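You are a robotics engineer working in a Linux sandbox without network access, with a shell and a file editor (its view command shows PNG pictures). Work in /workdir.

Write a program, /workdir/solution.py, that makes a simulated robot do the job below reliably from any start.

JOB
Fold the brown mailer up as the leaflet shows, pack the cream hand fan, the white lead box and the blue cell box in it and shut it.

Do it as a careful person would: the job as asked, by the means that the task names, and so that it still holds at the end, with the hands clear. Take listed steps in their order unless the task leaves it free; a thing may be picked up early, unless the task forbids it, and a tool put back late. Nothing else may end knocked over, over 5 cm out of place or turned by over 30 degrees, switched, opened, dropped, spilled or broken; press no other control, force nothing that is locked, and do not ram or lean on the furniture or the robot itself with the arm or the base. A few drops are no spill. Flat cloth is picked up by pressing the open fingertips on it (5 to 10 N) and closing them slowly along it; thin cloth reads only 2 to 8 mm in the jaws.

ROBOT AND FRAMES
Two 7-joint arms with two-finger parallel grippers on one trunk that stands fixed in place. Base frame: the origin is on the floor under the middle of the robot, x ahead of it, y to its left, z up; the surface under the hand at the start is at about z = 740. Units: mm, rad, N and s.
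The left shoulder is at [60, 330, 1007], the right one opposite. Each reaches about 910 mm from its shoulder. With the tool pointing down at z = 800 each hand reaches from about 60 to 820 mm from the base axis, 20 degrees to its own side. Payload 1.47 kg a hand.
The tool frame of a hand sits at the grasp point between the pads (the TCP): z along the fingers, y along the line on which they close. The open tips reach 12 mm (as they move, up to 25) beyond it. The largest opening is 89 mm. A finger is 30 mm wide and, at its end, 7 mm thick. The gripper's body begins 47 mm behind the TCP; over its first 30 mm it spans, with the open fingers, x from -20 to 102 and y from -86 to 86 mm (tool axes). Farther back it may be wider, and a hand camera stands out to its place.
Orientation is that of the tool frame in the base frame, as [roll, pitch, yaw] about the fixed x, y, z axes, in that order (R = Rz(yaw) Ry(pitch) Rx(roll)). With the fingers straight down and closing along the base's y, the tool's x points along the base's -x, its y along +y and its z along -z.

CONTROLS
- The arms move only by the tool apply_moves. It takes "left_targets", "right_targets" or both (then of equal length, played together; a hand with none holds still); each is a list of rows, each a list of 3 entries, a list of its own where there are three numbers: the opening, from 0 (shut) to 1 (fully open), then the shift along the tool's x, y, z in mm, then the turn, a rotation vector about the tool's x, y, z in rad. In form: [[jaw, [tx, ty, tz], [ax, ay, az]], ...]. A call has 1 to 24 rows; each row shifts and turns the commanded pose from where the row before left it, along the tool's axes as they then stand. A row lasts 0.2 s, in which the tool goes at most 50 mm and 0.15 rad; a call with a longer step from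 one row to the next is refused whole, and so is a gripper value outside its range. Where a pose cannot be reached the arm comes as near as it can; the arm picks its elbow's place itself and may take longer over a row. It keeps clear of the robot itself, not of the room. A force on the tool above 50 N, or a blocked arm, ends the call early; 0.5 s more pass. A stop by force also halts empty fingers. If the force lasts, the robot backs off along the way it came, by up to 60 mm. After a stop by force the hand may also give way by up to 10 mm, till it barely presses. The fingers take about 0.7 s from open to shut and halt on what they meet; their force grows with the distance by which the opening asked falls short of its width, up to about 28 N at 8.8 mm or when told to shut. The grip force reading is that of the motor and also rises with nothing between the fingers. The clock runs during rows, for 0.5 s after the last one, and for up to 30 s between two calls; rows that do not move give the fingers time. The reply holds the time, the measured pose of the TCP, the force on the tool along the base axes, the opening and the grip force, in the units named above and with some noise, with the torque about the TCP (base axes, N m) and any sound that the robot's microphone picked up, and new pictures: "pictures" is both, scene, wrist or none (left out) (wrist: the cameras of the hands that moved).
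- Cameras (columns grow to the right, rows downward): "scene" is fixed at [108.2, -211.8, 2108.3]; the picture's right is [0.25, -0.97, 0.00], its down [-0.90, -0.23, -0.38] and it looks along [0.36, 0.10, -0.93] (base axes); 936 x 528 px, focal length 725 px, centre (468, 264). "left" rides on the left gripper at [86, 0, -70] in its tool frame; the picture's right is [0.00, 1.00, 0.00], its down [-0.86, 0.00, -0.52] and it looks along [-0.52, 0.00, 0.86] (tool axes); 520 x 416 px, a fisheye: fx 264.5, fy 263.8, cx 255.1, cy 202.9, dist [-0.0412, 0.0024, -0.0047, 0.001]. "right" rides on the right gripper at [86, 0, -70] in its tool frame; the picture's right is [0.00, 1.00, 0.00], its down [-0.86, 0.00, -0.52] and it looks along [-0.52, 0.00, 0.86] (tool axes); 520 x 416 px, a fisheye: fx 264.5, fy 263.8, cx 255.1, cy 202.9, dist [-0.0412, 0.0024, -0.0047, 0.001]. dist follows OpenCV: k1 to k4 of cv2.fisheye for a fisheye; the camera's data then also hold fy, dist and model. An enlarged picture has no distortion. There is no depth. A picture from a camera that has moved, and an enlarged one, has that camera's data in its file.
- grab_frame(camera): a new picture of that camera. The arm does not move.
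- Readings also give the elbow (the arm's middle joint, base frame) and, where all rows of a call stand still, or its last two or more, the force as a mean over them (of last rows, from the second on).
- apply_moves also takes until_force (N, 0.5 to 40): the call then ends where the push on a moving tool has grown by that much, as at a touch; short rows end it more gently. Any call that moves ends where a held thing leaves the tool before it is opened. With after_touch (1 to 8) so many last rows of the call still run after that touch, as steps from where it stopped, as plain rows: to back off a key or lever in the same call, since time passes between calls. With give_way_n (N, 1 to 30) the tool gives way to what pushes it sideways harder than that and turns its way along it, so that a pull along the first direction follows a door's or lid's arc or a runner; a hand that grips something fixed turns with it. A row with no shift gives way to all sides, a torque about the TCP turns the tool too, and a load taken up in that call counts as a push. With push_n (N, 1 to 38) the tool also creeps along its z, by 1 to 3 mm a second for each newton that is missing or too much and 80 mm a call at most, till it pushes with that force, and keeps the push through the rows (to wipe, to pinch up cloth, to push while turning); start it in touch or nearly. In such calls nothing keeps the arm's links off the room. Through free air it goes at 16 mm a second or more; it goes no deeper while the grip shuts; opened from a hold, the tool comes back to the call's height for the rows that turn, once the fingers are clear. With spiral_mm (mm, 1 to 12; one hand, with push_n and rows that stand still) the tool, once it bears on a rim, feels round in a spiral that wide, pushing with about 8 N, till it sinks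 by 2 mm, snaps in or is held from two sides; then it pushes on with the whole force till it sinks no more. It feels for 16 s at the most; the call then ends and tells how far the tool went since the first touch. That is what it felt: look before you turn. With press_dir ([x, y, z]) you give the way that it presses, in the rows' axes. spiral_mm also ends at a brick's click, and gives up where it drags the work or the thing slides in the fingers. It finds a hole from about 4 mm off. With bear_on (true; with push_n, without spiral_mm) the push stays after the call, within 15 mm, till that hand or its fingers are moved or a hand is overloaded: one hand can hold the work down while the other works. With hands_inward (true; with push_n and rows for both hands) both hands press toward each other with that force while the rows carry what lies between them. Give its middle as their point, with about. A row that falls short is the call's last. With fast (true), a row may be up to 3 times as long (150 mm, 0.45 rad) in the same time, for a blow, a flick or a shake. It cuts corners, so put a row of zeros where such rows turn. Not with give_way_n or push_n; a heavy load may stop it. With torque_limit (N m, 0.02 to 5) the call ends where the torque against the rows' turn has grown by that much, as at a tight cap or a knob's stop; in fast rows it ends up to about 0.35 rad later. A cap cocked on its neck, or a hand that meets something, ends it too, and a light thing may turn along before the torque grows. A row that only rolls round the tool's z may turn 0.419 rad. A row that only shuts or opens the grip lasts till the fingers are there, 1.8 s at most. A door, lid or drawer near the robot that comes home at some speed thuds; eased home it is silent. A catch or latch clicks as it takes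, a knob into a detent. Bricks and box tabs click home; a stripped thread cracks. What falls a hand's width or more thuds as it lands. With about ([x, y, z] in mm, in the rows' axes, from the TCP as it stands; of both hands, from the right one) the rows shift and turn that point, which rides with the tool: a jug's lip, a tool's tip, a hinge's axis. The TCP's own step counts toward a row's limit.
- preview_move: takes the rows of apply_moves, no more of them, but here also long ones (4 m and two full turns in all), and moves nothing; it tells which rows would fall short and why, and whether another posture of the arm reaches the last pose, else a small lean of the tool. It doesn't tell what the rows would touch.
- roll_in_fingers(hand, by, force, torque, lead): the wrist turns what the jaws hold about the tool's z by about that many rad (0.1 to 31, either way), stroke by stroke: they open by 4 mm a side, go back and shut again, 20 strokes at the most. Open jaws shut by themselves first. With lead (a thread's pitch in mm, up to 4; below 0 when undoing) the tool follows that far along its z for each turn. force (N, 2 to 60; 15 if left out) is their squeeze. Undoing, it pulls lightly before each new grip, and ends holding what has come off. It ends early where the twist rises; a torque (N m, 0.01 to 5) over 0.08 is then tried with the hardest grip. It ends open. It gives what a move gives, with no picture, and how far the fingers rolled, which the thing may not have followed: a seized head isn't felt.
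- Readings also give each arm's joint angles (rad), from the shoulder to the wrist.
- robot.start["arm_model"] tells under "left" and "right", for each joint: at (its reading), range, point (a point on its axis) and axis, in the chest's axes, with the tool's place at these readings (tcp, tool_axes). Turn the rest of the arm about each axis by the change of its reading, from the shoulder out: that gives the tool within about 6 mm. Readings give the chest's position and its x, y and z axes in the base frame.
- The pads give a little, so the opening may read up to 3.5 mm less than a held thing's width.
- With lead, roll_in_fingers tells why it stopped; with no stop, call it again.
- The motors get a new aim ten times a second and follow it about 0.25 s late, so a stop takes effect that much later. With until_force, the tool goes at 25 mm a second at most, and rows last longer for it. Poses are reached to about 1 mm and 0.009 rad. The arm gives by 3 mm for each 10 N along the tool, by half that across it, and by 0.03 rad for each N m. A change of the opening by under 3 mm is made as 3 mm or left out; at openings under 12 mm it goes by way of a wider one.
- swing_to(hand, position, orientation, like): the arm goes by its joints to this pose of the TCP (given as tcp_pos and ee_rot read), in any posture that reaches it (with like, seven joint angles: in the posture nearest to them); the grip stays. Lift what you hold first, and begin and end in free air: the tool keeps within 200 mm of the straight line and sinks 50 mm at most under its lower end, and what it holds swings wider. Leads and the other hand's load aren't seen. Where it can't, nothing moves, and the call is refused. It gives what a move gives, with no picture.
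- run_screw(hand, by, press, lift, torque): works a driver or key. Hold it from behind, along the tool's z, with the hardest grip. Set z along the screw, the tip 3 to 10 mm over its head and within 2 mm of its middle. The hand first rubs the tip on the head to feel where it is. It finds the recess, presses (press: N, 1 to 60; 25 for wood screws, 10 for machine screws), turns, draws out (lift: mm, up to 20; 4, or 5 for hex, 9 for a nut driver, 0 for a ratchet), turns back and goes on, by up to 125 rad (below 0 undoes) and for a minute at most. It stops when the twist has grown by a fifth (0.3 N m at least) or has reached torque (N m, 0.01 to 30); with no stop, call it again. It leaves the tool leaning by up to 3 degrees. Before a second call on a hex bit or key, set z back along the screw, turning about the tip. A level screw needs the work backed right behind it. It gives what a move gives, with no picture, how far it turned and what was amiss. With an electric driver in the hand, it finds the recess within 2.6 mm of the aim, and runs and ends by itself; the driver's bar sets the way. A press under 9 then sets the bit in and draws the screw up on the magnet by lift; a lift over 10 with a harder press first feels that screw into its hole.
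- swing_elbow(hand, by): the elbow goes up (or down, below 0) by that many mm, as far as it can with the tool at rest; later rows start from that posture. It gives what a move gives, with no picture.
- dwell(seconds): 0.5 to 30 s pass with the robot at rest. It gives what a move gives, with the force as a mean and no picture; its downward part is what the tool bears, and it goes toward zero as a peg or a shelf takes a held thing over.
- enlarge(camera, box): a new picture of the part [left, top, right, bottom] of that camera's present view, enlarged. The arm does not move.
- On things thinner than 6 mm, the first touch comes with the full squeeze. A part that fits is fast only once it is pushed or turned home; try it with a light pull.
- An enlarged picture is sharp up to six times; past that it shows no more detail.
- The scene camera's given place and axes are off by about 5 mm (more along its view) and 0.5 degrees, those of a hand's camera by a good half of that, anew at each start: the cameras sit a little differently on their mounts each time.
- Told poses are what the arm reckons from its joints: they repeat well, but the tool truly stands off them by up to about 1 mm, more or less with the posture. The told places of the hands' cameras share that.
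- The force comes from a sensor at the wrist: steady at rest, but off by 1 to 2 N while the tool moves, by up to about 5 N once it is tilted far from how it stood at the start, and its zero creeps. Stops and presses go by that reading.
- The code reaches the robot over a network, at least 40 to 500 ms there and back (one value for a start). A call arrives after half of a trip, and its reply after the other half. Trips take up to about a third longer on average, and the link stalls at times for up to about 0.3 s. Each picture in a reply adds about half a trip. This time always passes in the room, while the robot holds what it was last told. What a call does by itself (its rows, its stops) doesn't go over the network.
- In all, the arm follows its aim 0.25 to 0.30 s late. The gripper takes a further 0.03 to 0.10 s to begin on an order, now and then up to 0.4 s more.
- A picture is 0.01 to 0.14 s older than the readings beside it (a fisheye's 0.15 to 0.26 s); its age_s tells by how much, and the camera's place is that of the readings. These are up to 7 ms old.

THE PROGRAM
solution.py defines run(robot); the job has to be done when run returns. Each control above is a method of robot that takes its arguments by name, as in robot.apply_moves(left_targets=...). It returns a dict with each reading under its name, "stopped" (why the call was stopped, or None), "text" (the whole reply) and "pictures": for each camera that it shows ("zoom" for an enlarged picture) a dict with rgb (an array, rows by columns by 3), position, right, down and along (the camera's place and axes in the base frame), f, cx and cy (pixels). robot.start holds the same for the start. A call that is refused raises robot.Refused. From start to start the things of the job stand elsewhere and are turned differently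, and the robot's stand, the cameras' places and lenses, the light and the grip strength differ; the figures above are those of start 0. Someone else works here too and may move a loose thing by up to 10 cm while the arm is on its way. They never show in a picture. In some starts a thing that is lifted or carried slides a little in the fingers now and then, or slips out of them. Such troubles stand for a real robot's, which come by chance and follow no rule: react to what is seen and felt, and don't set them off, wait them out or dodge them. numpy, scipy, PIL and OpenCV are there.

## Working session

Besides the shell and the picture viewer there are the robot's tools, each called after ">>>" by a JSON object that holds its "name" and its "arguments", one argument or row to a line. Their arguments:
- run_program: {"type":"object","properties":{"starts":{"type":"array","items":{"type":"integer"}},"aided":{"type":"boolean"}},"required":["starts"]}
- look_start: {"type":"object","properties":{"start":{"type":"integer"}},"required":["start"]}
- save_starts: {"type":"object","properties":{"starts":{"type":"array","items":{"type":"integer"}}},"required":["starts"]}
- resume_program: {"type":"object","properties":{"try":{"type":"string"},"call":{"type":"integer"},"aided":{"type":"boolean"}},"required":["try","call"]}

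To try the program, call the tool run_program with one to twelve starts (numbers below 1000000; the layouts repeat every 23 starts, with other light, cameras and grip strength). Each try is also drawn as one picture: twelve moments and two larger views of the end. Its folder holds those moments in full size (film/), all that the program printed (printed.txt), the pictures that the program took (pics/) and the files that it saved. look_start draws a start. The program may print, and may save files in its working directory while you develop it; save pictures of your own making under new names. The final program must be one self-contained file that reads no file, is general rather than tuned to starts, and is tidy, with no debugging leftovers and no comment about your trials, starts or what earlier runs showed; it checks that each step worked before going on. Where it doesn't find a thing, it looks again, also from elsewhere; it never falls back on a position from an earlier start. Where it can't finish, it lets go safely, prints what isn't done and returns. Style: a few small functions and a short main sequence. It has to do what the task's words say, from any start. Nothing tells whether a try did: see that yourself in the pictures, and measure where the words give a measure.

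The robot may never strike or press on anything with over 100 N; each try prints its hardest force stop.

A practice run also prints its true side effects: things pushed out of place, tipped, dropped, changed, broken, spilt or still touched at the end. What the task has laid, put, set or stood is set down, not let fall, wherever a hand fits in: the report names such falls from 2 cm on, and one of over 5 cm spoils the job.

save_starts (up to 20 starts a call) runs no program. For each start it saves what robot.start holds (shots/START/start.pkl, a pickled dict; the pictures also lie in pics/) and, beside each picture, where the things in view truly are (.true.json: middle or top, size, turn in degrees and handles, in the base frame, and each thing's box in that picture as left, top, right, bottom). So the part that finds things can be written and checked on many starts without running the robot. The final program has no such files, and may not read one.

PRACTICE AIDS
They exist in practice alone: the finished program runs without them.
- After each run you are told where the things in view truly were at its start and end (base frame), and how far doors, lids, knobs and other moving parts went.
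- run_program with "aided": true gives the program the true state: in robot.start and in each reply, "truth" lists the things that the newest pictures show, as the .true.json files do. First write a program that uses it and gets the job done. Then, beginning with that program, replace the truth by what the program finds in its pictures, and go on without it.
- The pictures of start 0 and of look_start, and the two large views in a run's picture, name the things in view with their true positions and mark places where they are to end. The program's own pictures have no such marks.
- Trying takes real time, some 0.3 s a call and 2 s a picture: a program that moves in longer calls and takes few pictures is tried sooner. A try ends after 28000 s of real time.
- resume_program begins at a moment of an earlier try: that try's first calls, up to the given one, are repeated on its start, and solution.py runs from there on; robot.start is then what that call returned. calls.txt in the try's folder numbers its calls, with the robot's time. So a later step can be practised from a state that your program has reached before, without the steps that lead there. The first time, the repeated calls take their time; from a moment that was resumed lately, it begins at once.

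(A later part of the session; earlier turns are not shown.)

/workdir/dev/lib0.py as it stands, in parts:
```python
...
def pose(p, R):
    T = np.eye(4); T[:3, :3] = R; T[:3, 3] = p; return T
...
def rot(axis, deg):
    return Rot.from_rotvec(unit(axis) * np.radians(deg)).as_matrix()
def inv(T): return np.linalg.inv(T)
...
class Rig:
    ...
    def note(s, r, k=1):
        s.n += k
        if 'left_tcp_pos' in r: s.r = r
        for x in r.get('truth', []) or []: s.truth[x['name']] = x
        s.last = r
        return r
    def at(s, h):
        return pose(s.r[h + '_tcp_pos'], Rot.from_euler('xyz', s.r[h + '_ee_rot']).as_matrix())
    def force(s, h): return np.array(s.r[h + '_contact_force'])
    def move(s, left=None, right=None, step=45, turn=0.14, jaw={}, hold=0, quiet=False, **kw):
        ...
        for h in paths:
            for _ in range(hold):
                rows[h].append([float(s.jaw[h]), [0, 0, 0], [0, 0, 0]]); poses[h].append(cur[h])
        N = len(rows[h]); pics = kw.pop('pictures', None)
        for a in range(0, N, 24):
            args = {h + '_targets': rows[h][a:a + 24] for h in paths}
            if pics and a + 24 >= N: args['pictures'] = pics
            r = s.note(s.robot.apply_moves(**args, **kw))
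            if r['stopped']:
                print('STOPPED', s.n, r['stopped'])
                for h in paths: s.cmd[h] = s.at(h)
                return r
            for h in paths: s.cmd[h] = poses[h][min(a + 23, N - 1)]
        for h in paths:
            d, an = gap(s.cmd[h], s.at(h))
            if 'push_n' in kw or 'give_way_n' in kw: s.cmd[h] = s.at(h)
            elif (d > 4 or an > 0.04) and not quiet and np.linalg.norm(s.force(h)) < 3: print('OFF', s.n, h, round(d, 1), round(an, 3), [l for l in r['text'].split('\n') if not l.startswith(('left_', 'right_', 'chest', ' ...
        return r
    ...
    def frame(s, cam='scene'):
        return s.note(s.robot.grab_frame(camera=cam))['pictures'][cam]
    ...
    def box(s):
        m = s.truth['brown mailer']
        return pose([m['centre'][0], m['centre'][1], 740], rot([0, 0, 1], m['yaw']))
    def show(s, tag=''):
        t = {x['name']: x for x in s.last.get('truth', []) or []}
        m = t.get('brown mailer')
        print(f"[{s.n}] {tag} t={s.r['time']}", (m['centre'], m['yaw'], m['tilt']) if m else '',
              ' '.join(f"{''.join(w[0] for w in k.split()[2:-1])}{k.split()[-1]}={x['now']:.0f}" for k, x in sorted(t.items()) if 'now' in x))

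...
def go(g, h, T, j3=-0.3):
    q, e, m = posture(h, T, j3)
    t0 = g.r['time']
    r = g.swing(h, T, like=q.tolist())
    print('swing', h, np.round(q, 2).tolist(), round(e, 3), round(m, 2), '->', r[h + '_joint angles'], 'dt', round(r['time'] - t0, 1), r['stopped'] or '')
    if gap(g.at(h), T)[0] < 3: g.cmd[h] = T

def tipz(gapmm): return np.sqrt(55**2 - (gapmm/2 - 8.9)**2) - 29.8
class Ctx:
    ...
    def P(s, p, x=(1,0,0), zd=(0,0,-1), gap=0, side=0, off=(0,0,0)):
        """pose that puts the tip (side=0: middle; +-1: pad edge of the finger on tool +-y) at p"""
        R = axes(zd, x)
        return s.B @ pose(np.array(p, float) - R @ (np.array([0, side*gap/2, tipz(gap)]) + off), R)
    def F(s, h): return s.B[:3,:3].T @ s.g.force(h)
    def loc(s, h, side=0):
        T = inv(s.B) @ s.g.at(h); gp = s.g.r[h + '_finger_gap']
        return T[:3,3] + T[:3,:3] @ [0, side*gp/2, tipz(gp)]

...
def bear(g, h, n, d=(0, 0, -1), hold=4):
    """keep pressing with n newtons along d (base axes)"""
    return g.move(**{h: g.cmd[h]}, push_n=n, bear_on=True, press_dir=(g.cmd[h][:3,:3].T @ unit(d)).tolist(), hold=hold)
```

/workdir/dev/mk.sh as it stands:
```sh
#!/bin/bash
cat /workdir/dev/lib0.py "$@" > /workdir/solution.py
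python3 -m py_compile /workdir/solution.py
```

View /workdir/start0/pics/000_scene.png

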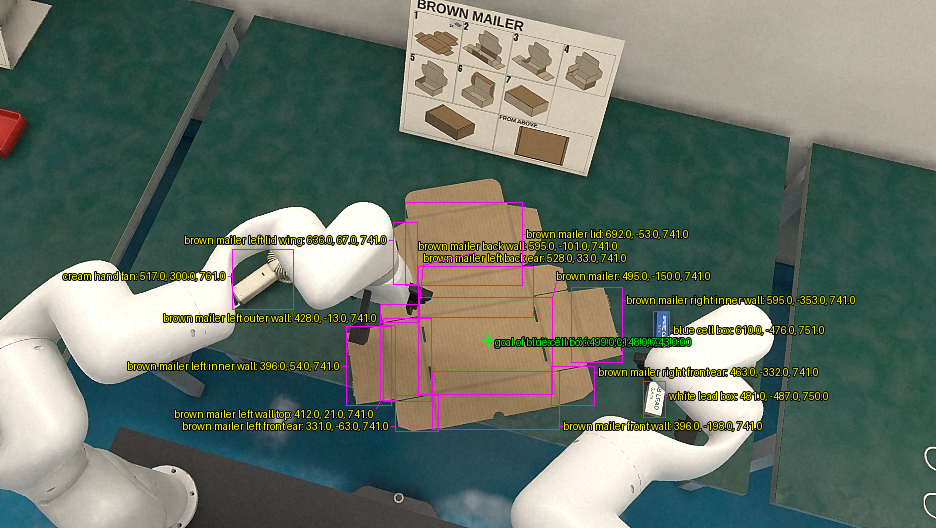

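View /workdir/dev/blank.png

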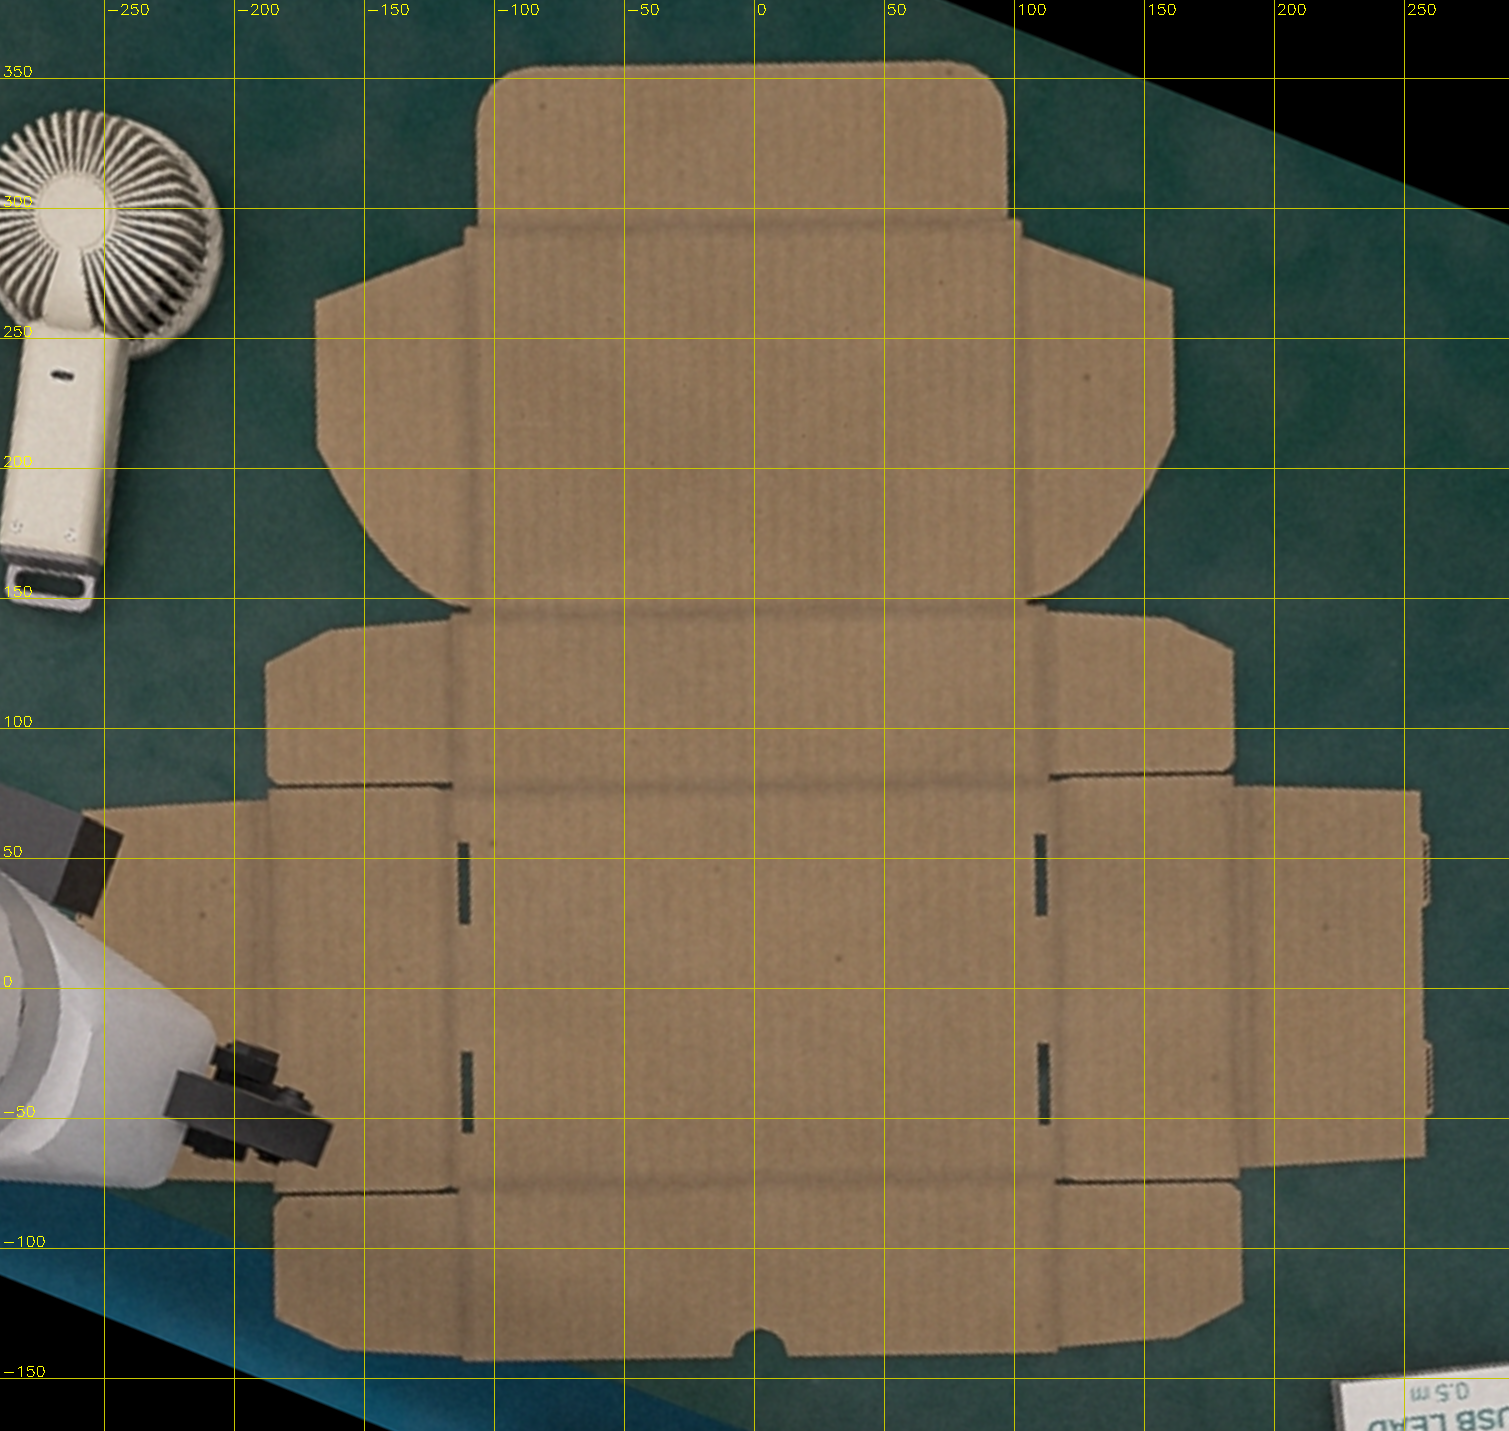

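View /workdir/dev/orthos.png

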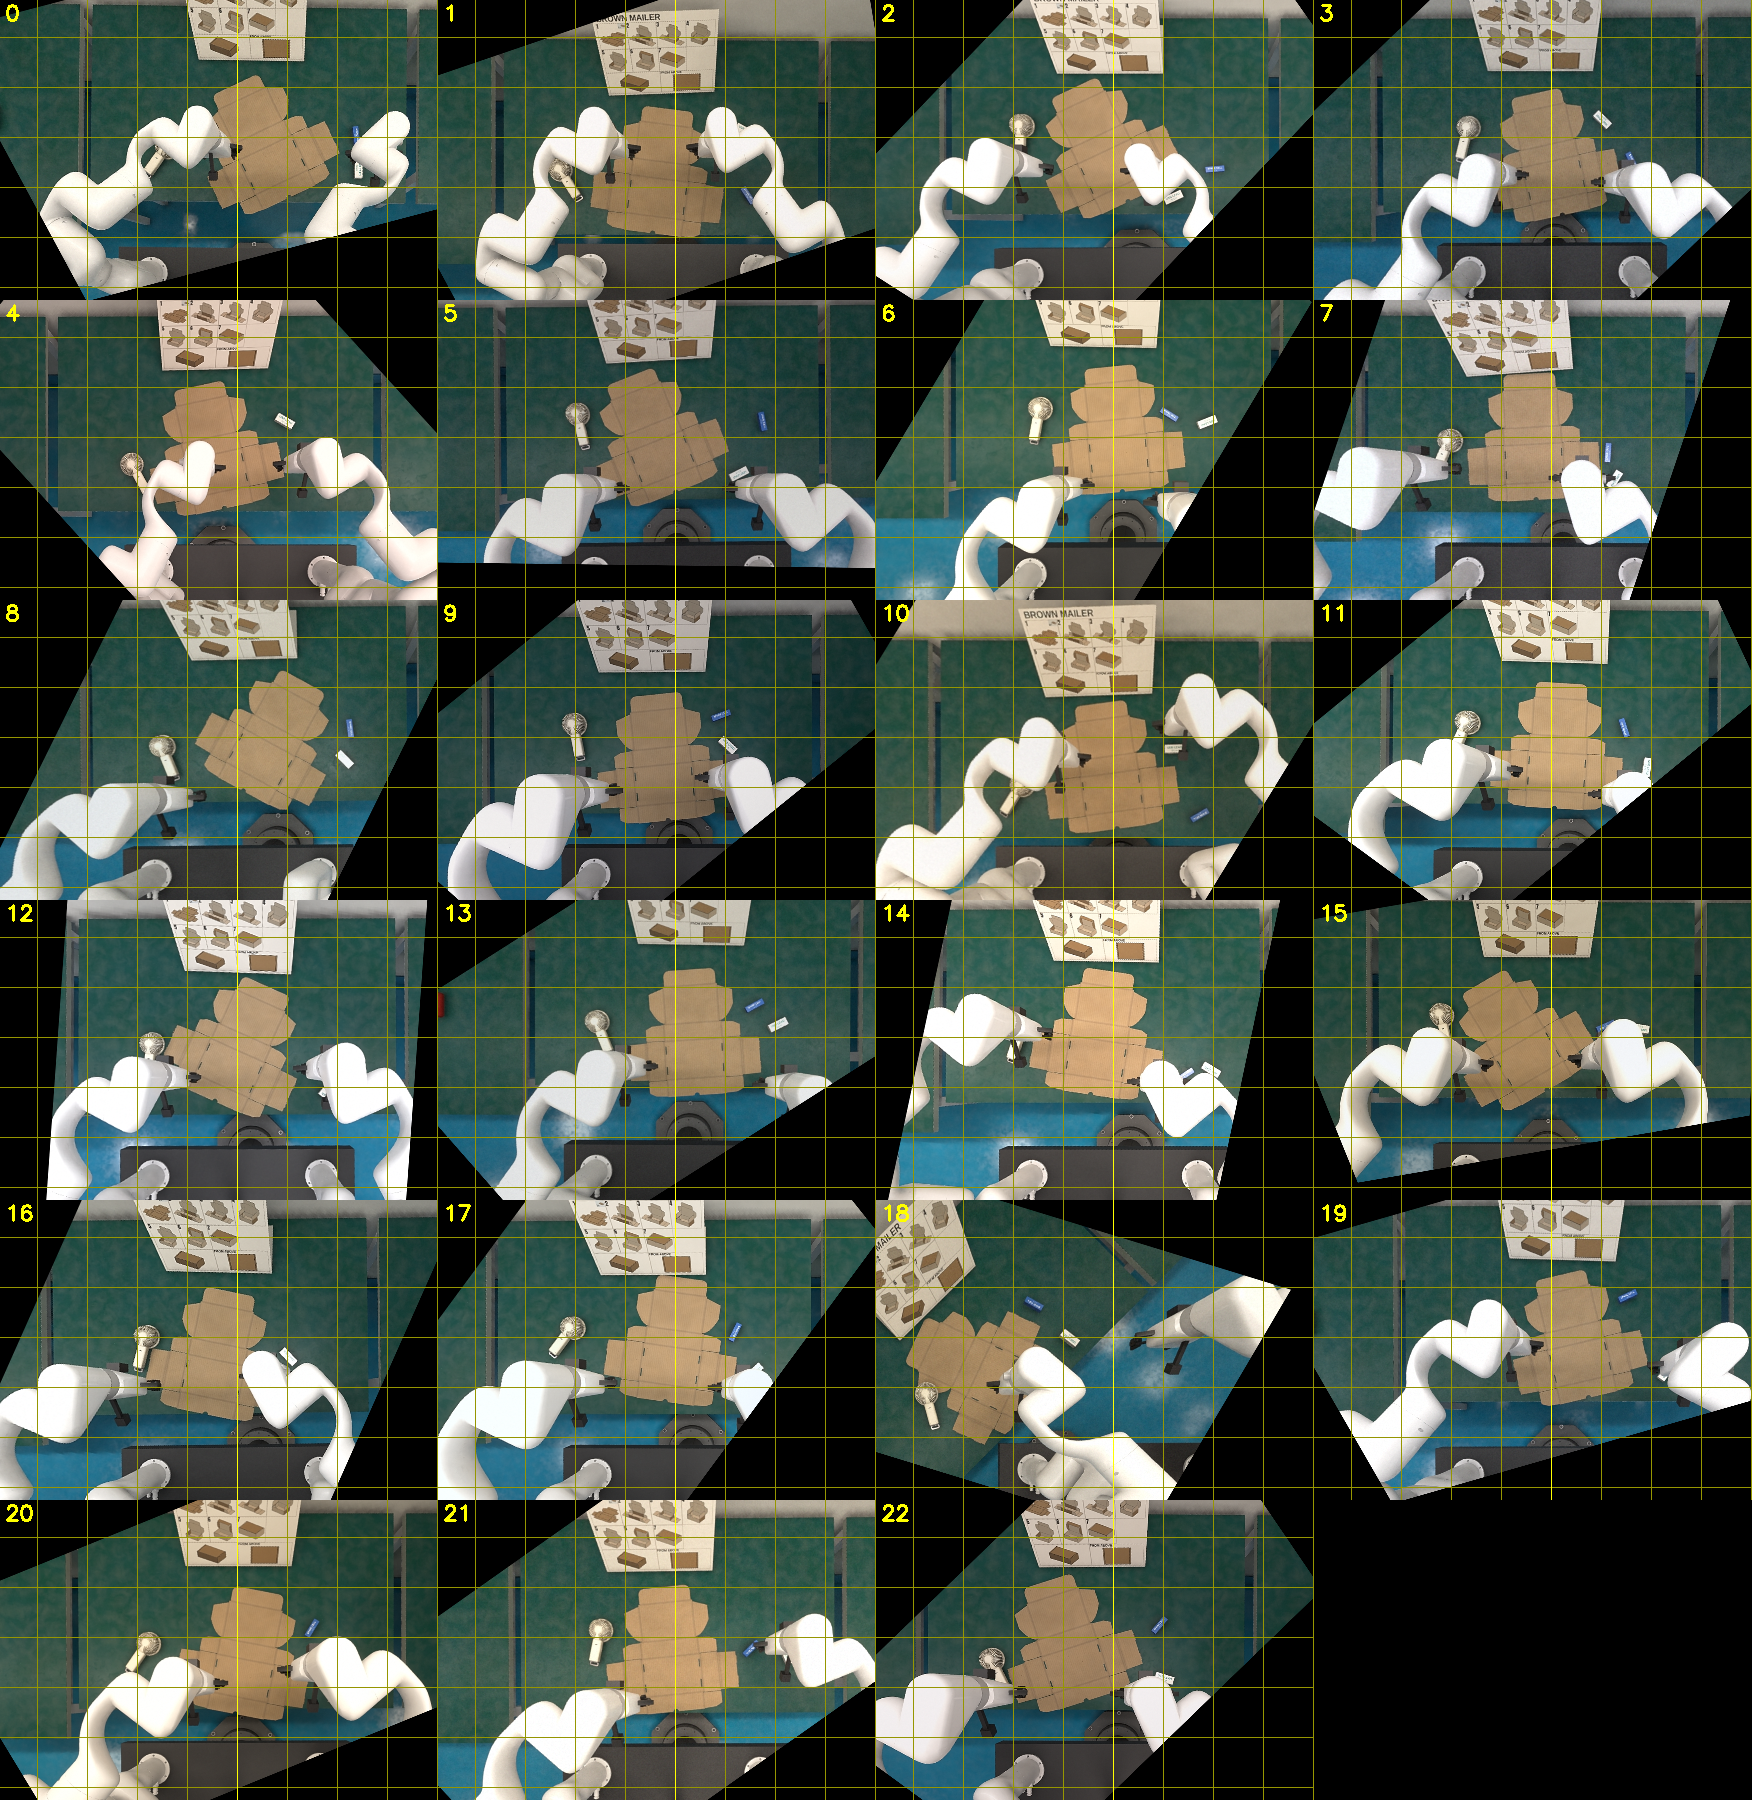

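View /workdir/dev/leaf.png

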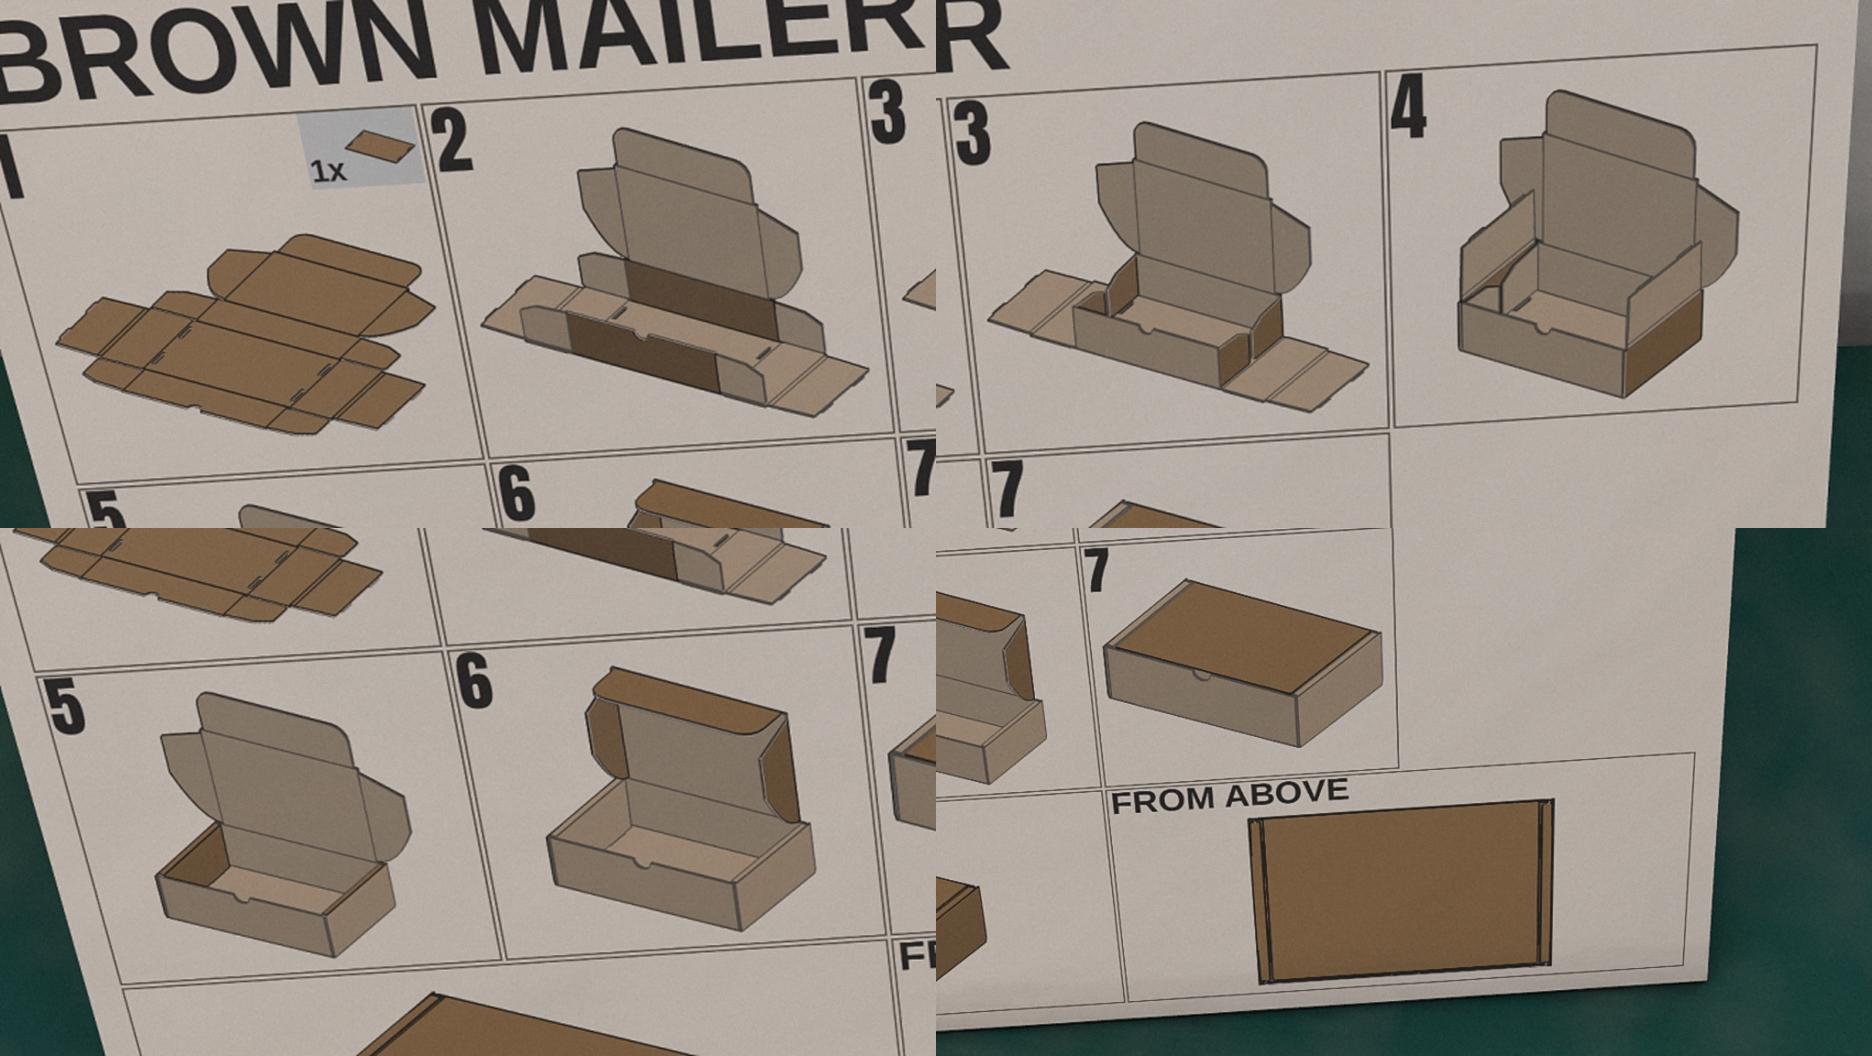

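```bash
cd /workdir; cat runs/016_start5/printed.txt | cut -c1-400 | head -20; ls runs; cat dev/e2.py; for r in 011 012 013; do echo == $r; cat runs/${r}_*/printed.txt | cut -c1-220 | tail -25; done
```

```text
swing right [0.63, 0.5, -0.15, 1.71, 0.52, 0.95, -0.18] 0.0 1.44 -> [0.642, 0.499, -0.164, 1.712, 0.527, 0.958, -0.176] dt 3.4 
[ 1.1 -4.7 15.6]
dragged [1.3 6.  7.6] [ 26.7 -19.8   3.5]
[7]  t=11.3 ([490.0, 54.0, 741.0], -70.0, 0) bwall=0 fwall=0 lbear=0 lfear=-0 lowall=0 lid=-0 rbear=0 rfear=0 riwall=-0 rowall=0 rwtop=0
swing left [1.66, -0.07, -0.27, 2.62, -0.97, 1.04, -0.69] 0.0 0.54 -> [1.515, -0.075, -0.129, 2.621, -0.962, 1.028, -0.698] dt 3.4 
OFF 9 left 81.2 0.005 ["left hand out of reach, approached as far as the arm can: row 4 (row 4: the arm would meet the robot's body; short by 16.0 mm and 0.0 rad)", "left joints allow a turn about the tool's z of: [2.618, -3.491]"]
OFF 10 left 80.9 0.253 ["left hand out of reach, approached as far as the arm can: row 1 (row 1: the arm would meet the robot's body; short by 2.0 mm and 0.122 rad)", "left joints allow a turn about the tool's z of: [0.0, 0.0]"]
f0 [ 0.2 -0.1  0.2]
OFF 11 left 75.5 0.25 ["left joints allow a turn about the tool's z of: [2.443, -3.665]"]
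10 [ -75.4 -191.    41.7] [ 0.2 -0.1  0.2] M -0.0
[12]  t=18.7 ([490.0, 54.0, 741.0], -70.0, 0) bwall=0 fwall=0 lbear=0 lfear=-0 lowall=0 lid=-0 rbear=0 rfear=0 riwall=-0 rowall=0 rwtop=0
OFF 13 left 72.5 0.251 ["left joints allow a turn about the tool's z of: [2.269, -3.665]"]
20 [ -75.3 -186.1   49.6] [ 0.2 -0.2  0.2] M 4.5
[14]  t=20.2 ([490.0, 54.0, 741.0], -70.0, 0) bwall=0 fwall=0 lbear=0 lfear=-0 lowall=0 lid=-0 rbear=0 rfear=0 riwall=-0 rowall=0 rwtop=0
OFF 15 left 69.8 0.251 ["left joints allow a turn about the tool's z of: [2.269, -3.84]"]
30 [ -75.1 -181.1   56.4] [ 0.2 -0.1  0.1] M 10.5
[16]  t=21.8 ([490.0, 54.0, 741.0], -70.0, 0) bwall=0 fwall=0 lbear=0 lfear=-0 lowall=0 lid=-0 rbear=0 rfear=0 riwall=-0 rowall=0 rwtop=-0
OFF 17 left 77.2 0.255 ["left joints allow a turn about the tool's z of: [2.443, -3.491]"]
0 [ -75.4 -193.    33.2] [ 0.1 -0.   0.2] M -1.1
[18]  t=23.7 ([490.0, 54.0, 741.0], -70.0, 0) bwall=0 fwall=0 lbear=0 lfear=-0 lowall=0 lid=-0 rbear=0 rfear=0 riwall=-0 rowall=0 rwtop=-0
003_start5
004_start5
005_start5
006_start5
007_start5
008_start5
009_start5
010_start5
011_start5
012_start5
013_start5
014_start5
015_start5
016_start5
def run(robot):
    g = Rig(robot); B = g.box(); c = Ctx(g, B); P, F, loc = c.P, c.F, c.loc
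    U = 55
    def Q(v, z, lean=4):
        a = np.radians(lean)
        return P((U, v, z), (1,0,0), (0, np.sin(a), -np.cos(a)), 88.8, 1)
    def Hh(z): return P((-35, -10, z), (0, 1, 0), (np.sin(0.45), 0, -np.cos(0.45)))
    go(g, 'left', Hh(100)); go(g, 'right', Q(-150, 100))
    g.move(left=Hh(20), right=Q(-150, 15), jaw=dict(left=0, right=1))
    g.move(left=Hh(4), right=Q(-150, -1), step=4, hold=1); press(g, 'left', B[:3,:3] @ [0, 2, 32], 4); print('left press', loc('left'), F('left'), loc('right', 1), F('right'))
    for pre, k, step in ((6, 0, 5), (8, 0.5, 5), (8, 1.5, 5), (10, 0, 5), (10, 0, 2)):
        z0 = -1.0
        g.move(right=[Q(-152, 15), Q(-150, z0), Q(-143.5 + pre, z0)], step=10)
        print('pre', pre, k, step, loc('right', 1), F('right'))
        L = 67.1 - pre
        def arc(a):
            r = np.radians(a); return Q(-76.4 - L * np.cos(r), z0 + L * np.sin(r), min(4 + max(0, a-4)*k, 40))
        g.move(right=[arc(a) for a in np.arange(4, 33, 4)], step=step); print(loc('right', 1), F('right'), F('left'))
        if np.linalg.norm(F('right')) > 2: break
    else: return
    g.zoom(B[:3,3], 220); g.show()
    def push(a, r=45, lean=30):
        a = np.radians(a)
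        return Q(-76.4 - r*np.cos(a) - 1.4*np.sin(a), 1.4 + r*np.sin(a) - 1.4*np.cos(a), lean)
    g.move(right=push(45, 58, 20), step=5); print(loc('right', 1), F('right'))
    g.move(right=push(60, 55, 20), step=5); print(loc('right', 1), F('right'))
    g.frame(); g.show()
    g.move(right=[Q(-170, 50, 20), Q(-170, 100, 20)], step=15); g.frame(); g.show('released')
    def R(v, z): return P((U, v - 15.5, z), (0, -1, 0))
    g.move(right=R(-160, 100), jaw=dict(right=0)); 
    for top in (60, 90, 120, 140):
        g.move(right=R(-150, 5))
        for a in (top - 30, top - 15, top):
            z = 25
            g.move(right=R(-76.4 - z / np.tan(np.radians(a)) - 1.5, z + 1.5), step=10, hold=1); print(a, loc('right'), F('right'))
        g.frame(); g.show('pushed')
        g.move(right=R(-150, 25), step=20)
        g.frame(); g.show('released')
    g.note(robot.dwell(seconds=10))
    g.frame(); g.show('later')
== 011
swing left [0.78, 0.07, -0.25, 2.39, 0.77, 0.42, 1.48] 0.0 0.77 -> [0.686, 0.073, -0.152, 2.396, 0.768, 0.419, 1.485] dt 5.5 
swing right [0.96, 0.14, -0.3, 2.25, 0.03, 0.7, 1.85] 0.0 0.91 -> [0.949, 0.136, -0.283, 2.25, 0.028, 0.695, 1.857] dt 5.6 
OFF 4 left 12.7 0.009 ["left joints allow a turn about the tool's z of: [5.934, -2.094]", "right joints allow a turn about the tool's z of: [1.92, -5.76]"]
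left press [-14.1 -34.1   8.7] [-6.8 -7.4 27.4] [  54.4 -150.1    0.4] [-0.3  0.1  2.4]
edge -144 [  54.6 -145.4    0.4] [ 0.  -1.1  2.6] [-6.4 -7.4 27.3]
edge -142 [  54.4 -143.2    0.3] [-0.5 -2.1  3.2] [-7.  -7.5 27.6]
edge -140 [  54.4 -143.2    0.3] [ 0.2 -4.6  4.7] [-6.5 -7.1 27. ]
edge -138 [  55.  -142.3    0.3] [ 0.3 -7.3  5.6] [-5.5 -5.5 25.8]
L 61.599999999999994
4 [  55.4 -141.     2.4] [ 1.1 -3.  -0.1] [-4.9 -4.7 25.9]
8 [  55.2 -140.2    6.4] [-0.6 -2.6 -0.8] [-4.8 -4.2 25.1]
[11]  t=20.3 ([517.0, 52.0, 741.0], -68.0, 0) bwall=0 fwall=4 lbear=0 lfear=0 liwall=-0 lowall=0 lwtop=-0 rfear=0 riwall=-0 rowall=0 rwtop=-0
12 [  55.3 -137.1   12.5] [-0.4  0.   0.3] [-4.5 -4.1 24.9]
16 [  55.2 -136.7   16.3] [-0.2  0.2  0.6] [-4.3 -3.8 25. ]
[14]  t=22.8 ([517.0, 52.0, 741.0], -68.0, 0) bwall=-0 fwall=0 lbear=0 lfear=0 liwall=-0 lowall=0 lwtop=-0 rfear=0 riwall=-0 rowall=0 rwtop=-0
20 [  55.2 -134.8   20. ] [-0.1  0.3  0.6] [-4.5 -4.2 25.3]
30 [  54.9 -130.8   29.6] [-0.1  0.3  0.2] [-4.3 -4.  25. ]
[17]  t=25.7 ([517.0, 52.0, 741.0], -68.0, 0) bwall=-0 fwall=0 lbear=0 lfear=0 liwall=-0 lowall=0 lwtop=-0 rfear=0 riwall=-0 rowall=0 rwtop=-0
== 012
swing left [0.78, 0.07, -0.25, 2.39, 0.77, 0.42, 1.48] 0.0 0.77 -> [0.654, 0.073, -0.12, 2.395, 0.756, 0.417, 1.492] dt 5.5 
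swing right [0.96, 0.14, -0.3, 2.25, 0.03, 0.7, 1.85] 0.0 0.91 -> [0.942, 0.134, -0.274, 2.253, 0.026, 0.691, 1.859] dt 5.6 
left press [-14.6 -34.9   8.6] [-2.1  0.6 25.5] [  54.8 -150.4    0.5] [-0.7 -0.1  3.5]
edge -142 [  54.5 -143.6    0.2] [ 0.1 -2.   3.4] [-2.3  1.  25.3]
edge -140 [  54.5 -143.5    0.2] [ 0.4 -5.5  5.2] [-2.1  0.8 25.4]
edge -138 [  54.5 -143.7    0.3] [-0.2 -9.1  6.8] [-2.1  0.9 25.2]
L 61.599999999999994
4 [  54.4 -143.4    1.5] [-1.1 -6.4 -0.2] [-2.3  0.7 25.7]
8 [  55.1 -142.6    4.7] [ 0.3 -5.1 -1. ] [-1.9  0.9 25.2]
[14]  t=21.9 ([514.0, 52.0, 741.0], -69.0, 0) bwall=0 fwall=4 lbear=0 lfear=0 liwall=-0 lowall=0 lwtop=-0 rfear=0 riwall=-0 rowall=0 rwtop=-0
12 [  55.  -142.1    9.3] [ 0.  -5.3 -1.3] [-1.4  1.2 24.5]
16 [  55.3 -140.6   13.2] [ 0.2 -5.5 -1.8] [-1.7  1.3 25. ]
[17]  t=24.4 ([515.0, 52.0, 741.0], -68.0, 0) bwall=0 fwall=10 lbear=0 lfear=0 liwall=-0 lowall=0 lwtop=-0 rfear=0 riwall=-0 rowall=0 rwtop=-0
20 [  54.7 -134.6   20.3] [-0.2  0.4  0.3] [-2.   1.1 25.3]
30 [  54.9 -130.4   29.3] [-0.1  0.1  0.2] [-1.4  1.4 24.8]
[20]  t=27.6 ([515.0, 52.0, 741.0], -68.0, 0) bwall=0 fwall=0 lbear=0 lfear=0 liwall=-0 lowall=0 lwtop=-0 rfear=0 riwall=-0 rowall=0 rwtop=-0
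== 013
swing left [0.7, 0.08, -0.25, 2.38, 0.78, 0.47, 0.16] 0.0 0.78 -> [0.604, 0.079, -0.148, 2.381, 0.764, 0.457, 0.168] dt 4.1 
swing right [0.96, 0.14, -0.3, 2.25, 0.03, 0.7, 1.85] 0.0 0.91 -> [0.941, 0.136, -0.271, 2.248, 0.021, 0.696, 1.862] dt 5.6 
left press [-34.9  -9.8   3.3] [-1.8  0.7 29. ] [  54.6 -150.8    0.3] [0.7 0.5 2.6]
pre 6 0 5 [  54.7 -143.6    0.3] [  0.7 -11.4   7.1]
[  54.7 -129.    31.6] [0.  0.  0.2] [-1.4  1.2 29. ]
pre 8 0.5 5 [  55.  -142.3    0.1] [  0.6 -11.5   7.9]
[  55.6 -128.    30.5] [-0.2  0.2  0.3] [-1.6  1.2 29.4]
pre 8 1.5 5 [  55.  -140.9    0.3] [ 0.5 -9.   6. ]
[  54.7 -127.3   30.4] [-0.3  0.4  0.6] [-0.8  2.2 27.8]
pre 10 0 5 [  55.  -140.6    0.4] [  0.3 -10.9   7.6]
STOPPED 16 stopped in row 8 (left hand): the force on the tool passed its limit at 50 N (the readings are from after the stop); the commanded pose is now the measured one
[  55.  -136.4   18.4] [-0.7  0.3  0.5] [-0.9 -2.3  5.5]
pre 10 0 2 [  54.7 -137.6    0.4] [ 0.4 -5.7  7.9]
[  54.6 -126.    27.4] [-0.4  0.1  0.1] [-1.   0.1  4.9]
```

```bash
cd /workdir; python3 - <<'E'
s=open('dev/lib0.py').read()
s=s.replace("""            if r['stopped']:
                print('STOPPED', s.n, r['stopped'])""","""            if r['stopped'] or 'out of reach' in r['text']:
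                print('STOPPED', s.n, r['stopped'] or [l for l in r['text'].split('\\n') if 'out of reach' in l])""")
s=s.replace("""        s.last = r
""","""        s.last = r
        for l in r.get('text', '').split('\\n'):
            if 'sound' in l.lower() or 'heard' in l.lower(): print('   SOUND', s.n, l)
""")
open('dev/lib0.py','w').write(s)
E
cat > dev/e5.py <<'E'
def run(robot):
    g = Rig(robot); B = g.box(); c = Ctx(g, B); P, F, loc = c.P, c.F, c.loc
    U = 45; R0 = np.diag([1., -1, -1]); TZ = tipz(88.8)
    def Q(v, z, psi, l, t, pt=(-11.5, 0), u=U):
        R = rot([0,0,1], -psi) @ rot([1,0,0], l) @ rot([0,1,0], t) @ R0
        return B @ pose(np.array([u, v, z]) - R @ [pt[0], 44.4, TZ - pt[1]], R)
    def A():
        T = inv(B) @ g.at('right'); return T[:3,3] + T[:3,:3] @ [-11.5, 44.4, TZ]
    def Hh(z): return P((-45, -10, z), (0, 1, 0), (np.sin(0.45), 0, -np.cos(0.45)))
    go(g, 'left', Hh(100)); go(g, 'right', Q(-150, 100, 6, 4, 0))
    g.move(left=Hh(20), right=Q(-150, 15, 6, 4, 0), jaw=dict(left=0, right=1))
    g.move(left=Hh(5), right=Q(-150, 2, 6, 4, 0), step=4); bear(g, 'left', 25)
    for pre in (4.5, 6, 3):
        g.move(right=[Q(-152, 10, 6, 4, 0), Q(-150, -0.7, 6, 4, 0), Q(-143.5 + pre, -0.7, 6, 4, 0)], step=8)
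        print('pre', pre, A(), F('right'), F('left'))
        L = 67.1 - pre
        def ev(z): return -76.4 - np.sqrt(L*L - z*z)
        g.move(right=[Q(ev(z), z, psi, l, t) for z, psi, l, t in ((3.5, 6, 4, 7), (7, 6, 4, 14), (10, 6, 8, 20), (12, 3, 15, 22), (13.5, 0, 22, 22), (15, -3, 28, 22))])
        print('twisted', A(), F('right'), F('left'))
        if np.linalg.norm(F('right')) > 2: break
    else: return
    g.frame('right'); g.show()
    def W(a, l, s, t=0, pre=0):
        ar = np.radians(a); e = np.array([-np.cos(ar), np.sin(ar)]); n = np.array([-np.sin(ar), -np.cos(ar)])
        E = np.array([-76.4, 1.4]) + (67.1 - pre) * e + 1.4 * n
        if a + l < 90: return Q(*E, 0, l, t, (0, s), U + 11.5)
        return Q(*(E - s * e), 0, l, t, (0, 0), U + 11.5)
    def meas(tag):
        p = loc('right', 1); f = F('right'); print(tag, p, f, 'M', round(float((p[1] + 76.4) * (f[2] - 0.4) - (p[2] - 1.4) * f[1]), 0))
    g.move(right=[W(16, 32, 6, 18, 3), W(20, 36, 8, 12, 3)]); meas(20)
    g.move(right=[W(25, 40, 10, 6, 2), W(30, 45, 12, 0, 1)]); meas(30)
    g.frame('right'); g.show()
    g.move(right=[W(35, 45, 12), W(40, 50, 12), W(45, 50, 14)], hold=2); meas(45)
    g.frame('right'); g.show()
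    g.move(right=[W(35, 50, 12), W(25, 50, 10), W(15, 50, 8)], hold=2); meas(15)
    g.frame('right'); g.show()
    def lean(a): return np.interp(a, [0, 45, 90, 120], [50, 50, 10, 0])
    last = 15
    for a in (60, 20, 75, 90, 40, 105, 120, 60, 140, 70):
        g.move(right=[W(x, lean(x), 12) for x in np.linspace(last, a, int(abs(a - last) / 8) + 2)[1:]], hold=2); meas(a)
        g.frame('right'); g.show(); last = a
    g.note(robot.dwell(seconds=15))
    g.frame(); g.show('later')
E
dev/mk.sh dev/e5.py
```

```text
(no output)
```

>>> {"name": "run_program", "arguments": {
  "starts": [5],
  "aided": true
}}

```text
start 5: the program ran to its end; ended at 27 s after 11 calls; force stops 1, the hardest at 50 N; side effects: mailer is still touched; picture: runs/017_start5/film.png
truly, at the start (base frame, mm): brown mailer middle [514.0, 52.0, 741.0], turned -69.0 degrees; cream hand fan middle [646.0, 377.0, 761.0], turned -78.0 degrees; brown mailer inside top [518.0, 54.0, 743.0], turned -69.0 degrees; white lead box middle [451.0, -251.0, 750.0], turned 117.0 degrees; blue cell box middle [658.0, -346.0, 751.0], turned -169.0 degrees; brown mailer left wall top middle [445.0, 229.0, 741.0], turned to 0.0 degrees (shut 90.0, open 0.0); brown mailer left outer wall middle [458.0, 194.0, 741.0], turned to 0.0 degrees (shut 90.0, open 0.0); brown mailer left inner wall middle [432.0, 263.0, 741.0], turned to 0.0 degrees (shut 90.0, open 0.0); brown mailer left front ear middle [358.0, 152.0, 741.0], turned to -0.0 degrees (shut 90.0, open 0.0); brown mailer right front ear middle [467.0, -127.0, 741.0], turned to -0.0 degrees (shut 90.0, open 0.0); brown mailer left back ear middle [561.0, 232.0, 741.0], turned to 0.0 degrees (shut 90.0, open 0.0); brown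 mailer right wall top middle [583.0, -125.0, 741.0], turned to 0.0 degrees (shut 90.0, open 0.0); brown mailer right inner wall middle [596.0, -159.0, 741.0], turned to 0.0 degrees (shut 90.0, open 0.0); brown mailer right outer wall middle [569.0, -90.0, 741.0], turned to 0.0 degrees (shut 90.0, open 0.0); brown mailer front wall middle [411.0, 12.0, 741.0], turned to 0.0 degrees (shut 90.0, open 0.0); brown mailer back wall middle [617.0, 92.0, 741.0], turned to -0.0 degrees (shut 90.0, open 0.0)
truly, at the end (base frame, mm): brown mailer middle [521.0, 54.0, 741.0], turned -67.0 degrees; cream hand fan middle [646.0, 377.0, 761.0], turned -78.0 degrees; brown mailer inside top [525.0, 56.0, 743.0], turned -67.0 degrees; white lead box middle [451.0, -251.0, 750.0], turned 117.0 degrees; blue cell box middle [658.0, -346.0, 751.0], turned -169.0 degrees; brown mailer front wall middle [420.0, 11.0, 742.0], turned to 0.6 degrees (shut 90.0, open 0.0); brown mailer left outer wall middle [462.0, 194.0, 742.0], turned to 0.0 degrees (shut 90.0, open 0.0); brown mailer right front ear middle [480.0, -127.0, 742.0], turned to 0.0 degrees (shut 90.0, open 0.0); brown mailer left wall top middle [447.0, 229.0, 742.0], turned to -0.0 degrees (shut 90.0, open 0.0); brown mailer left front ear middle [362.0, 149.0, 742.0], turned to 0.0 degrees (shut 90.0, open 0.0); brown mailer back wall middle [623.0, 97.0, 741.0], turned to 0.0 degrees (shut 90.0, open 0.0); brown mailer right outer wall middle [581.0, -86.0, 741.0], turned to 0.0 degrees (shut 90.0, open 0.0); brown mailer left back ear middle [563.0, 235.0, 742.0], turned to 0.0 degrees (shut 90.0, open 0.0); brown mailer left inner wall middle [432.0, 263.0, 742.0], turned to -0.0 degrees (shut 90.0, open 0.0); brown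 mailer right wall top middle [596.0, -121.0, 742.0], turned to -0.0 degrees (shut 90.0, open 0.0); brown mailer right inner wall middle [610.0, -155.0, 742.0], turned to -0.0 degrees (shut 90.0, open 0.0)
truly, parts that move: brown mailer left wall top turns from 90 (shut) to 0 (open) degrees: 0 at the start, 0 to 0 on the way, -0 at the end; brown mailer left outer wall turns from 90 (shut) to 0 (open) degrees: 0 at the start, 0 to 0 on the way, 0 at the end; brown mailer left inner wall turns from 90 (shut) to 0 (open) degrees: 0 at the start, 0 to 0 on the way, -0 at the end; brown mailer left front ear turns from 90 (shut) to 0 (open) degrees: -0 at the start, -0 to -0 on the way, 0 at the end; brown mailer right front ear turns from 90 (shut) to 0 (open) degrees: -0 at the start, -0 to -0 on the way, 0 at the end; brown mailer left back ear turns from 90 (shut) to 0 (open) degrees: 0 at the start, 0 to 0 on the way, 0 at the end; brown mailer right wall top turns from 90 (shut) to 0 (open) degrees: 0 at the start, 0 to 0 on the way, -0 at the end; brown mailer right inner wall turns from 90 (shut) to 0 (open) degrees: 0 at the start, 0 to 0 on the way, -0 at the end
swing left [0.7, 0.06, -0.26, 2.4, 0.77, 0.47, 0.14] 0.0 0.76 -> [0.59, 0.059, -0.157, 2.4, 0.773, 0.469, 0.141] dt 4.0 
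swing right [0.96, 0.13, -0.3, 2.26, 0.02, 0.7, 1.96] 0.0 0.9 -> [1.018, 0.133, -0.358, 2.257, 0.024, 0.696, 1.957] dt 5.7 
STOPPED 6 stopped in row 6 (left hand): the force on the tool passed its limit at 50 N (the readings are from after the stop); the commanded pose is now the measured one
pre 4.5 [  44.8 -142.9    0.3] [-0.1  0.5  0.8] [-0.1 -1.6  4.3]
twisted [  45.7 -137.1   15.2] [-0.3  0.6  0.6] [-0.4  1.   4.2]
pre 6 [  45.  -138.3    0.1] [-0.4 -1.5  3.7] [-0.9  0.5  4.9]
twisted [  44.5 -135.8   14.8] [-0.3 -0.1  0.5] [-1.2  0.2  5. ]
pre 3 [  44.8 -141.3    0.3] [-0.3 -1.8  3.2] [-0.9  0.2  4.9]
twisted [  44.  -138.8   15.7] [-0.7  0.2  0.7] [-0.7  0.7  4.7]
```

View /workdir/runs/017_start5/film.png

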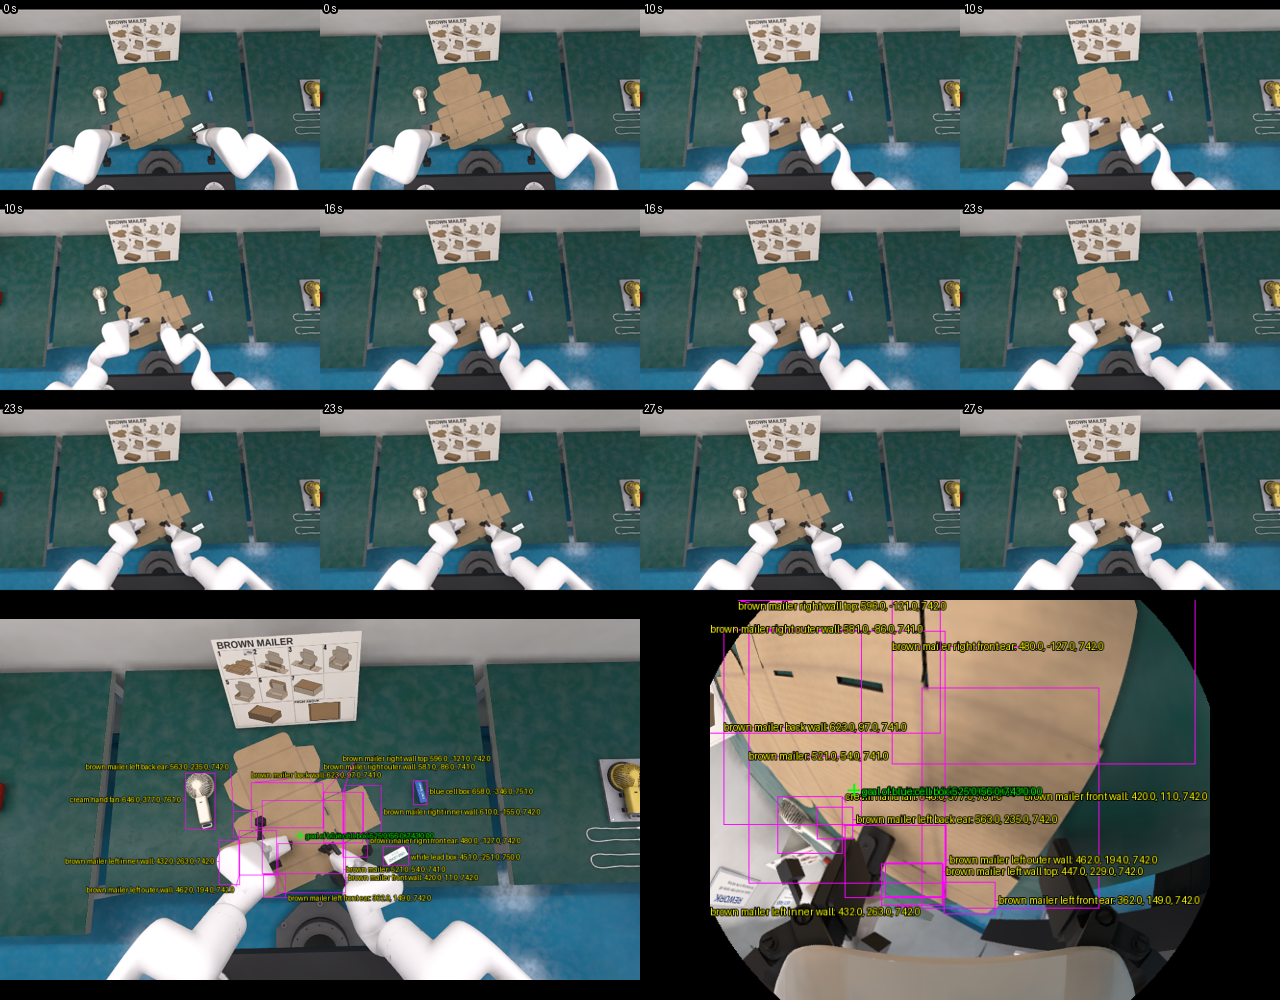

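```bash
cd /workdir; cat runs/017_start5/calls.txt | cut -c1-300; ls runs/017_start5 runs/017_start5/film
```

```text
1 4.0 s swing_to
2 9.7 s swing_to
3 10.9 s apply_moves
4 12.3 s apply_moves
5 13.9 s apply_moves
6 15.8 s apply_moves
7 17.9 s apply_moves
8 20.4 s apply_moves
9 22.6 s apply_moves
10 25.1 s apply_moves
11 27.1 s apply_moves
runs/017_start5:
calls.txt
film
film.png
pics
printed.txt
solution.py

runs/017_start5/film:
00_0s.png
01_0s.png
02_10s.png
03_10s.png
04_10s.png
05_16s.png
06_16s.png
07_23s.png
08_23s.png
09_23s.png
10_27s.png
11_27s.png
```

```bash
cd /workdir; sed -i "s/bear(g, 'left', 25)/bear(g, 'left', 15); print(loc('left'), F('left'))/; s/def Hh(z): return P((-45, -10, z), (0, 1, 0), (np.sin(0.45), 0, -np.cos(0.45)))/def Hh(z): return P((-40, -20, z), (0, 1, 0), (np.sin(0.3), 0, -np.cos(0.3)))/" dev/e5.py; dev/mk.sh dev/e5.py
```

```text
(no output)
```

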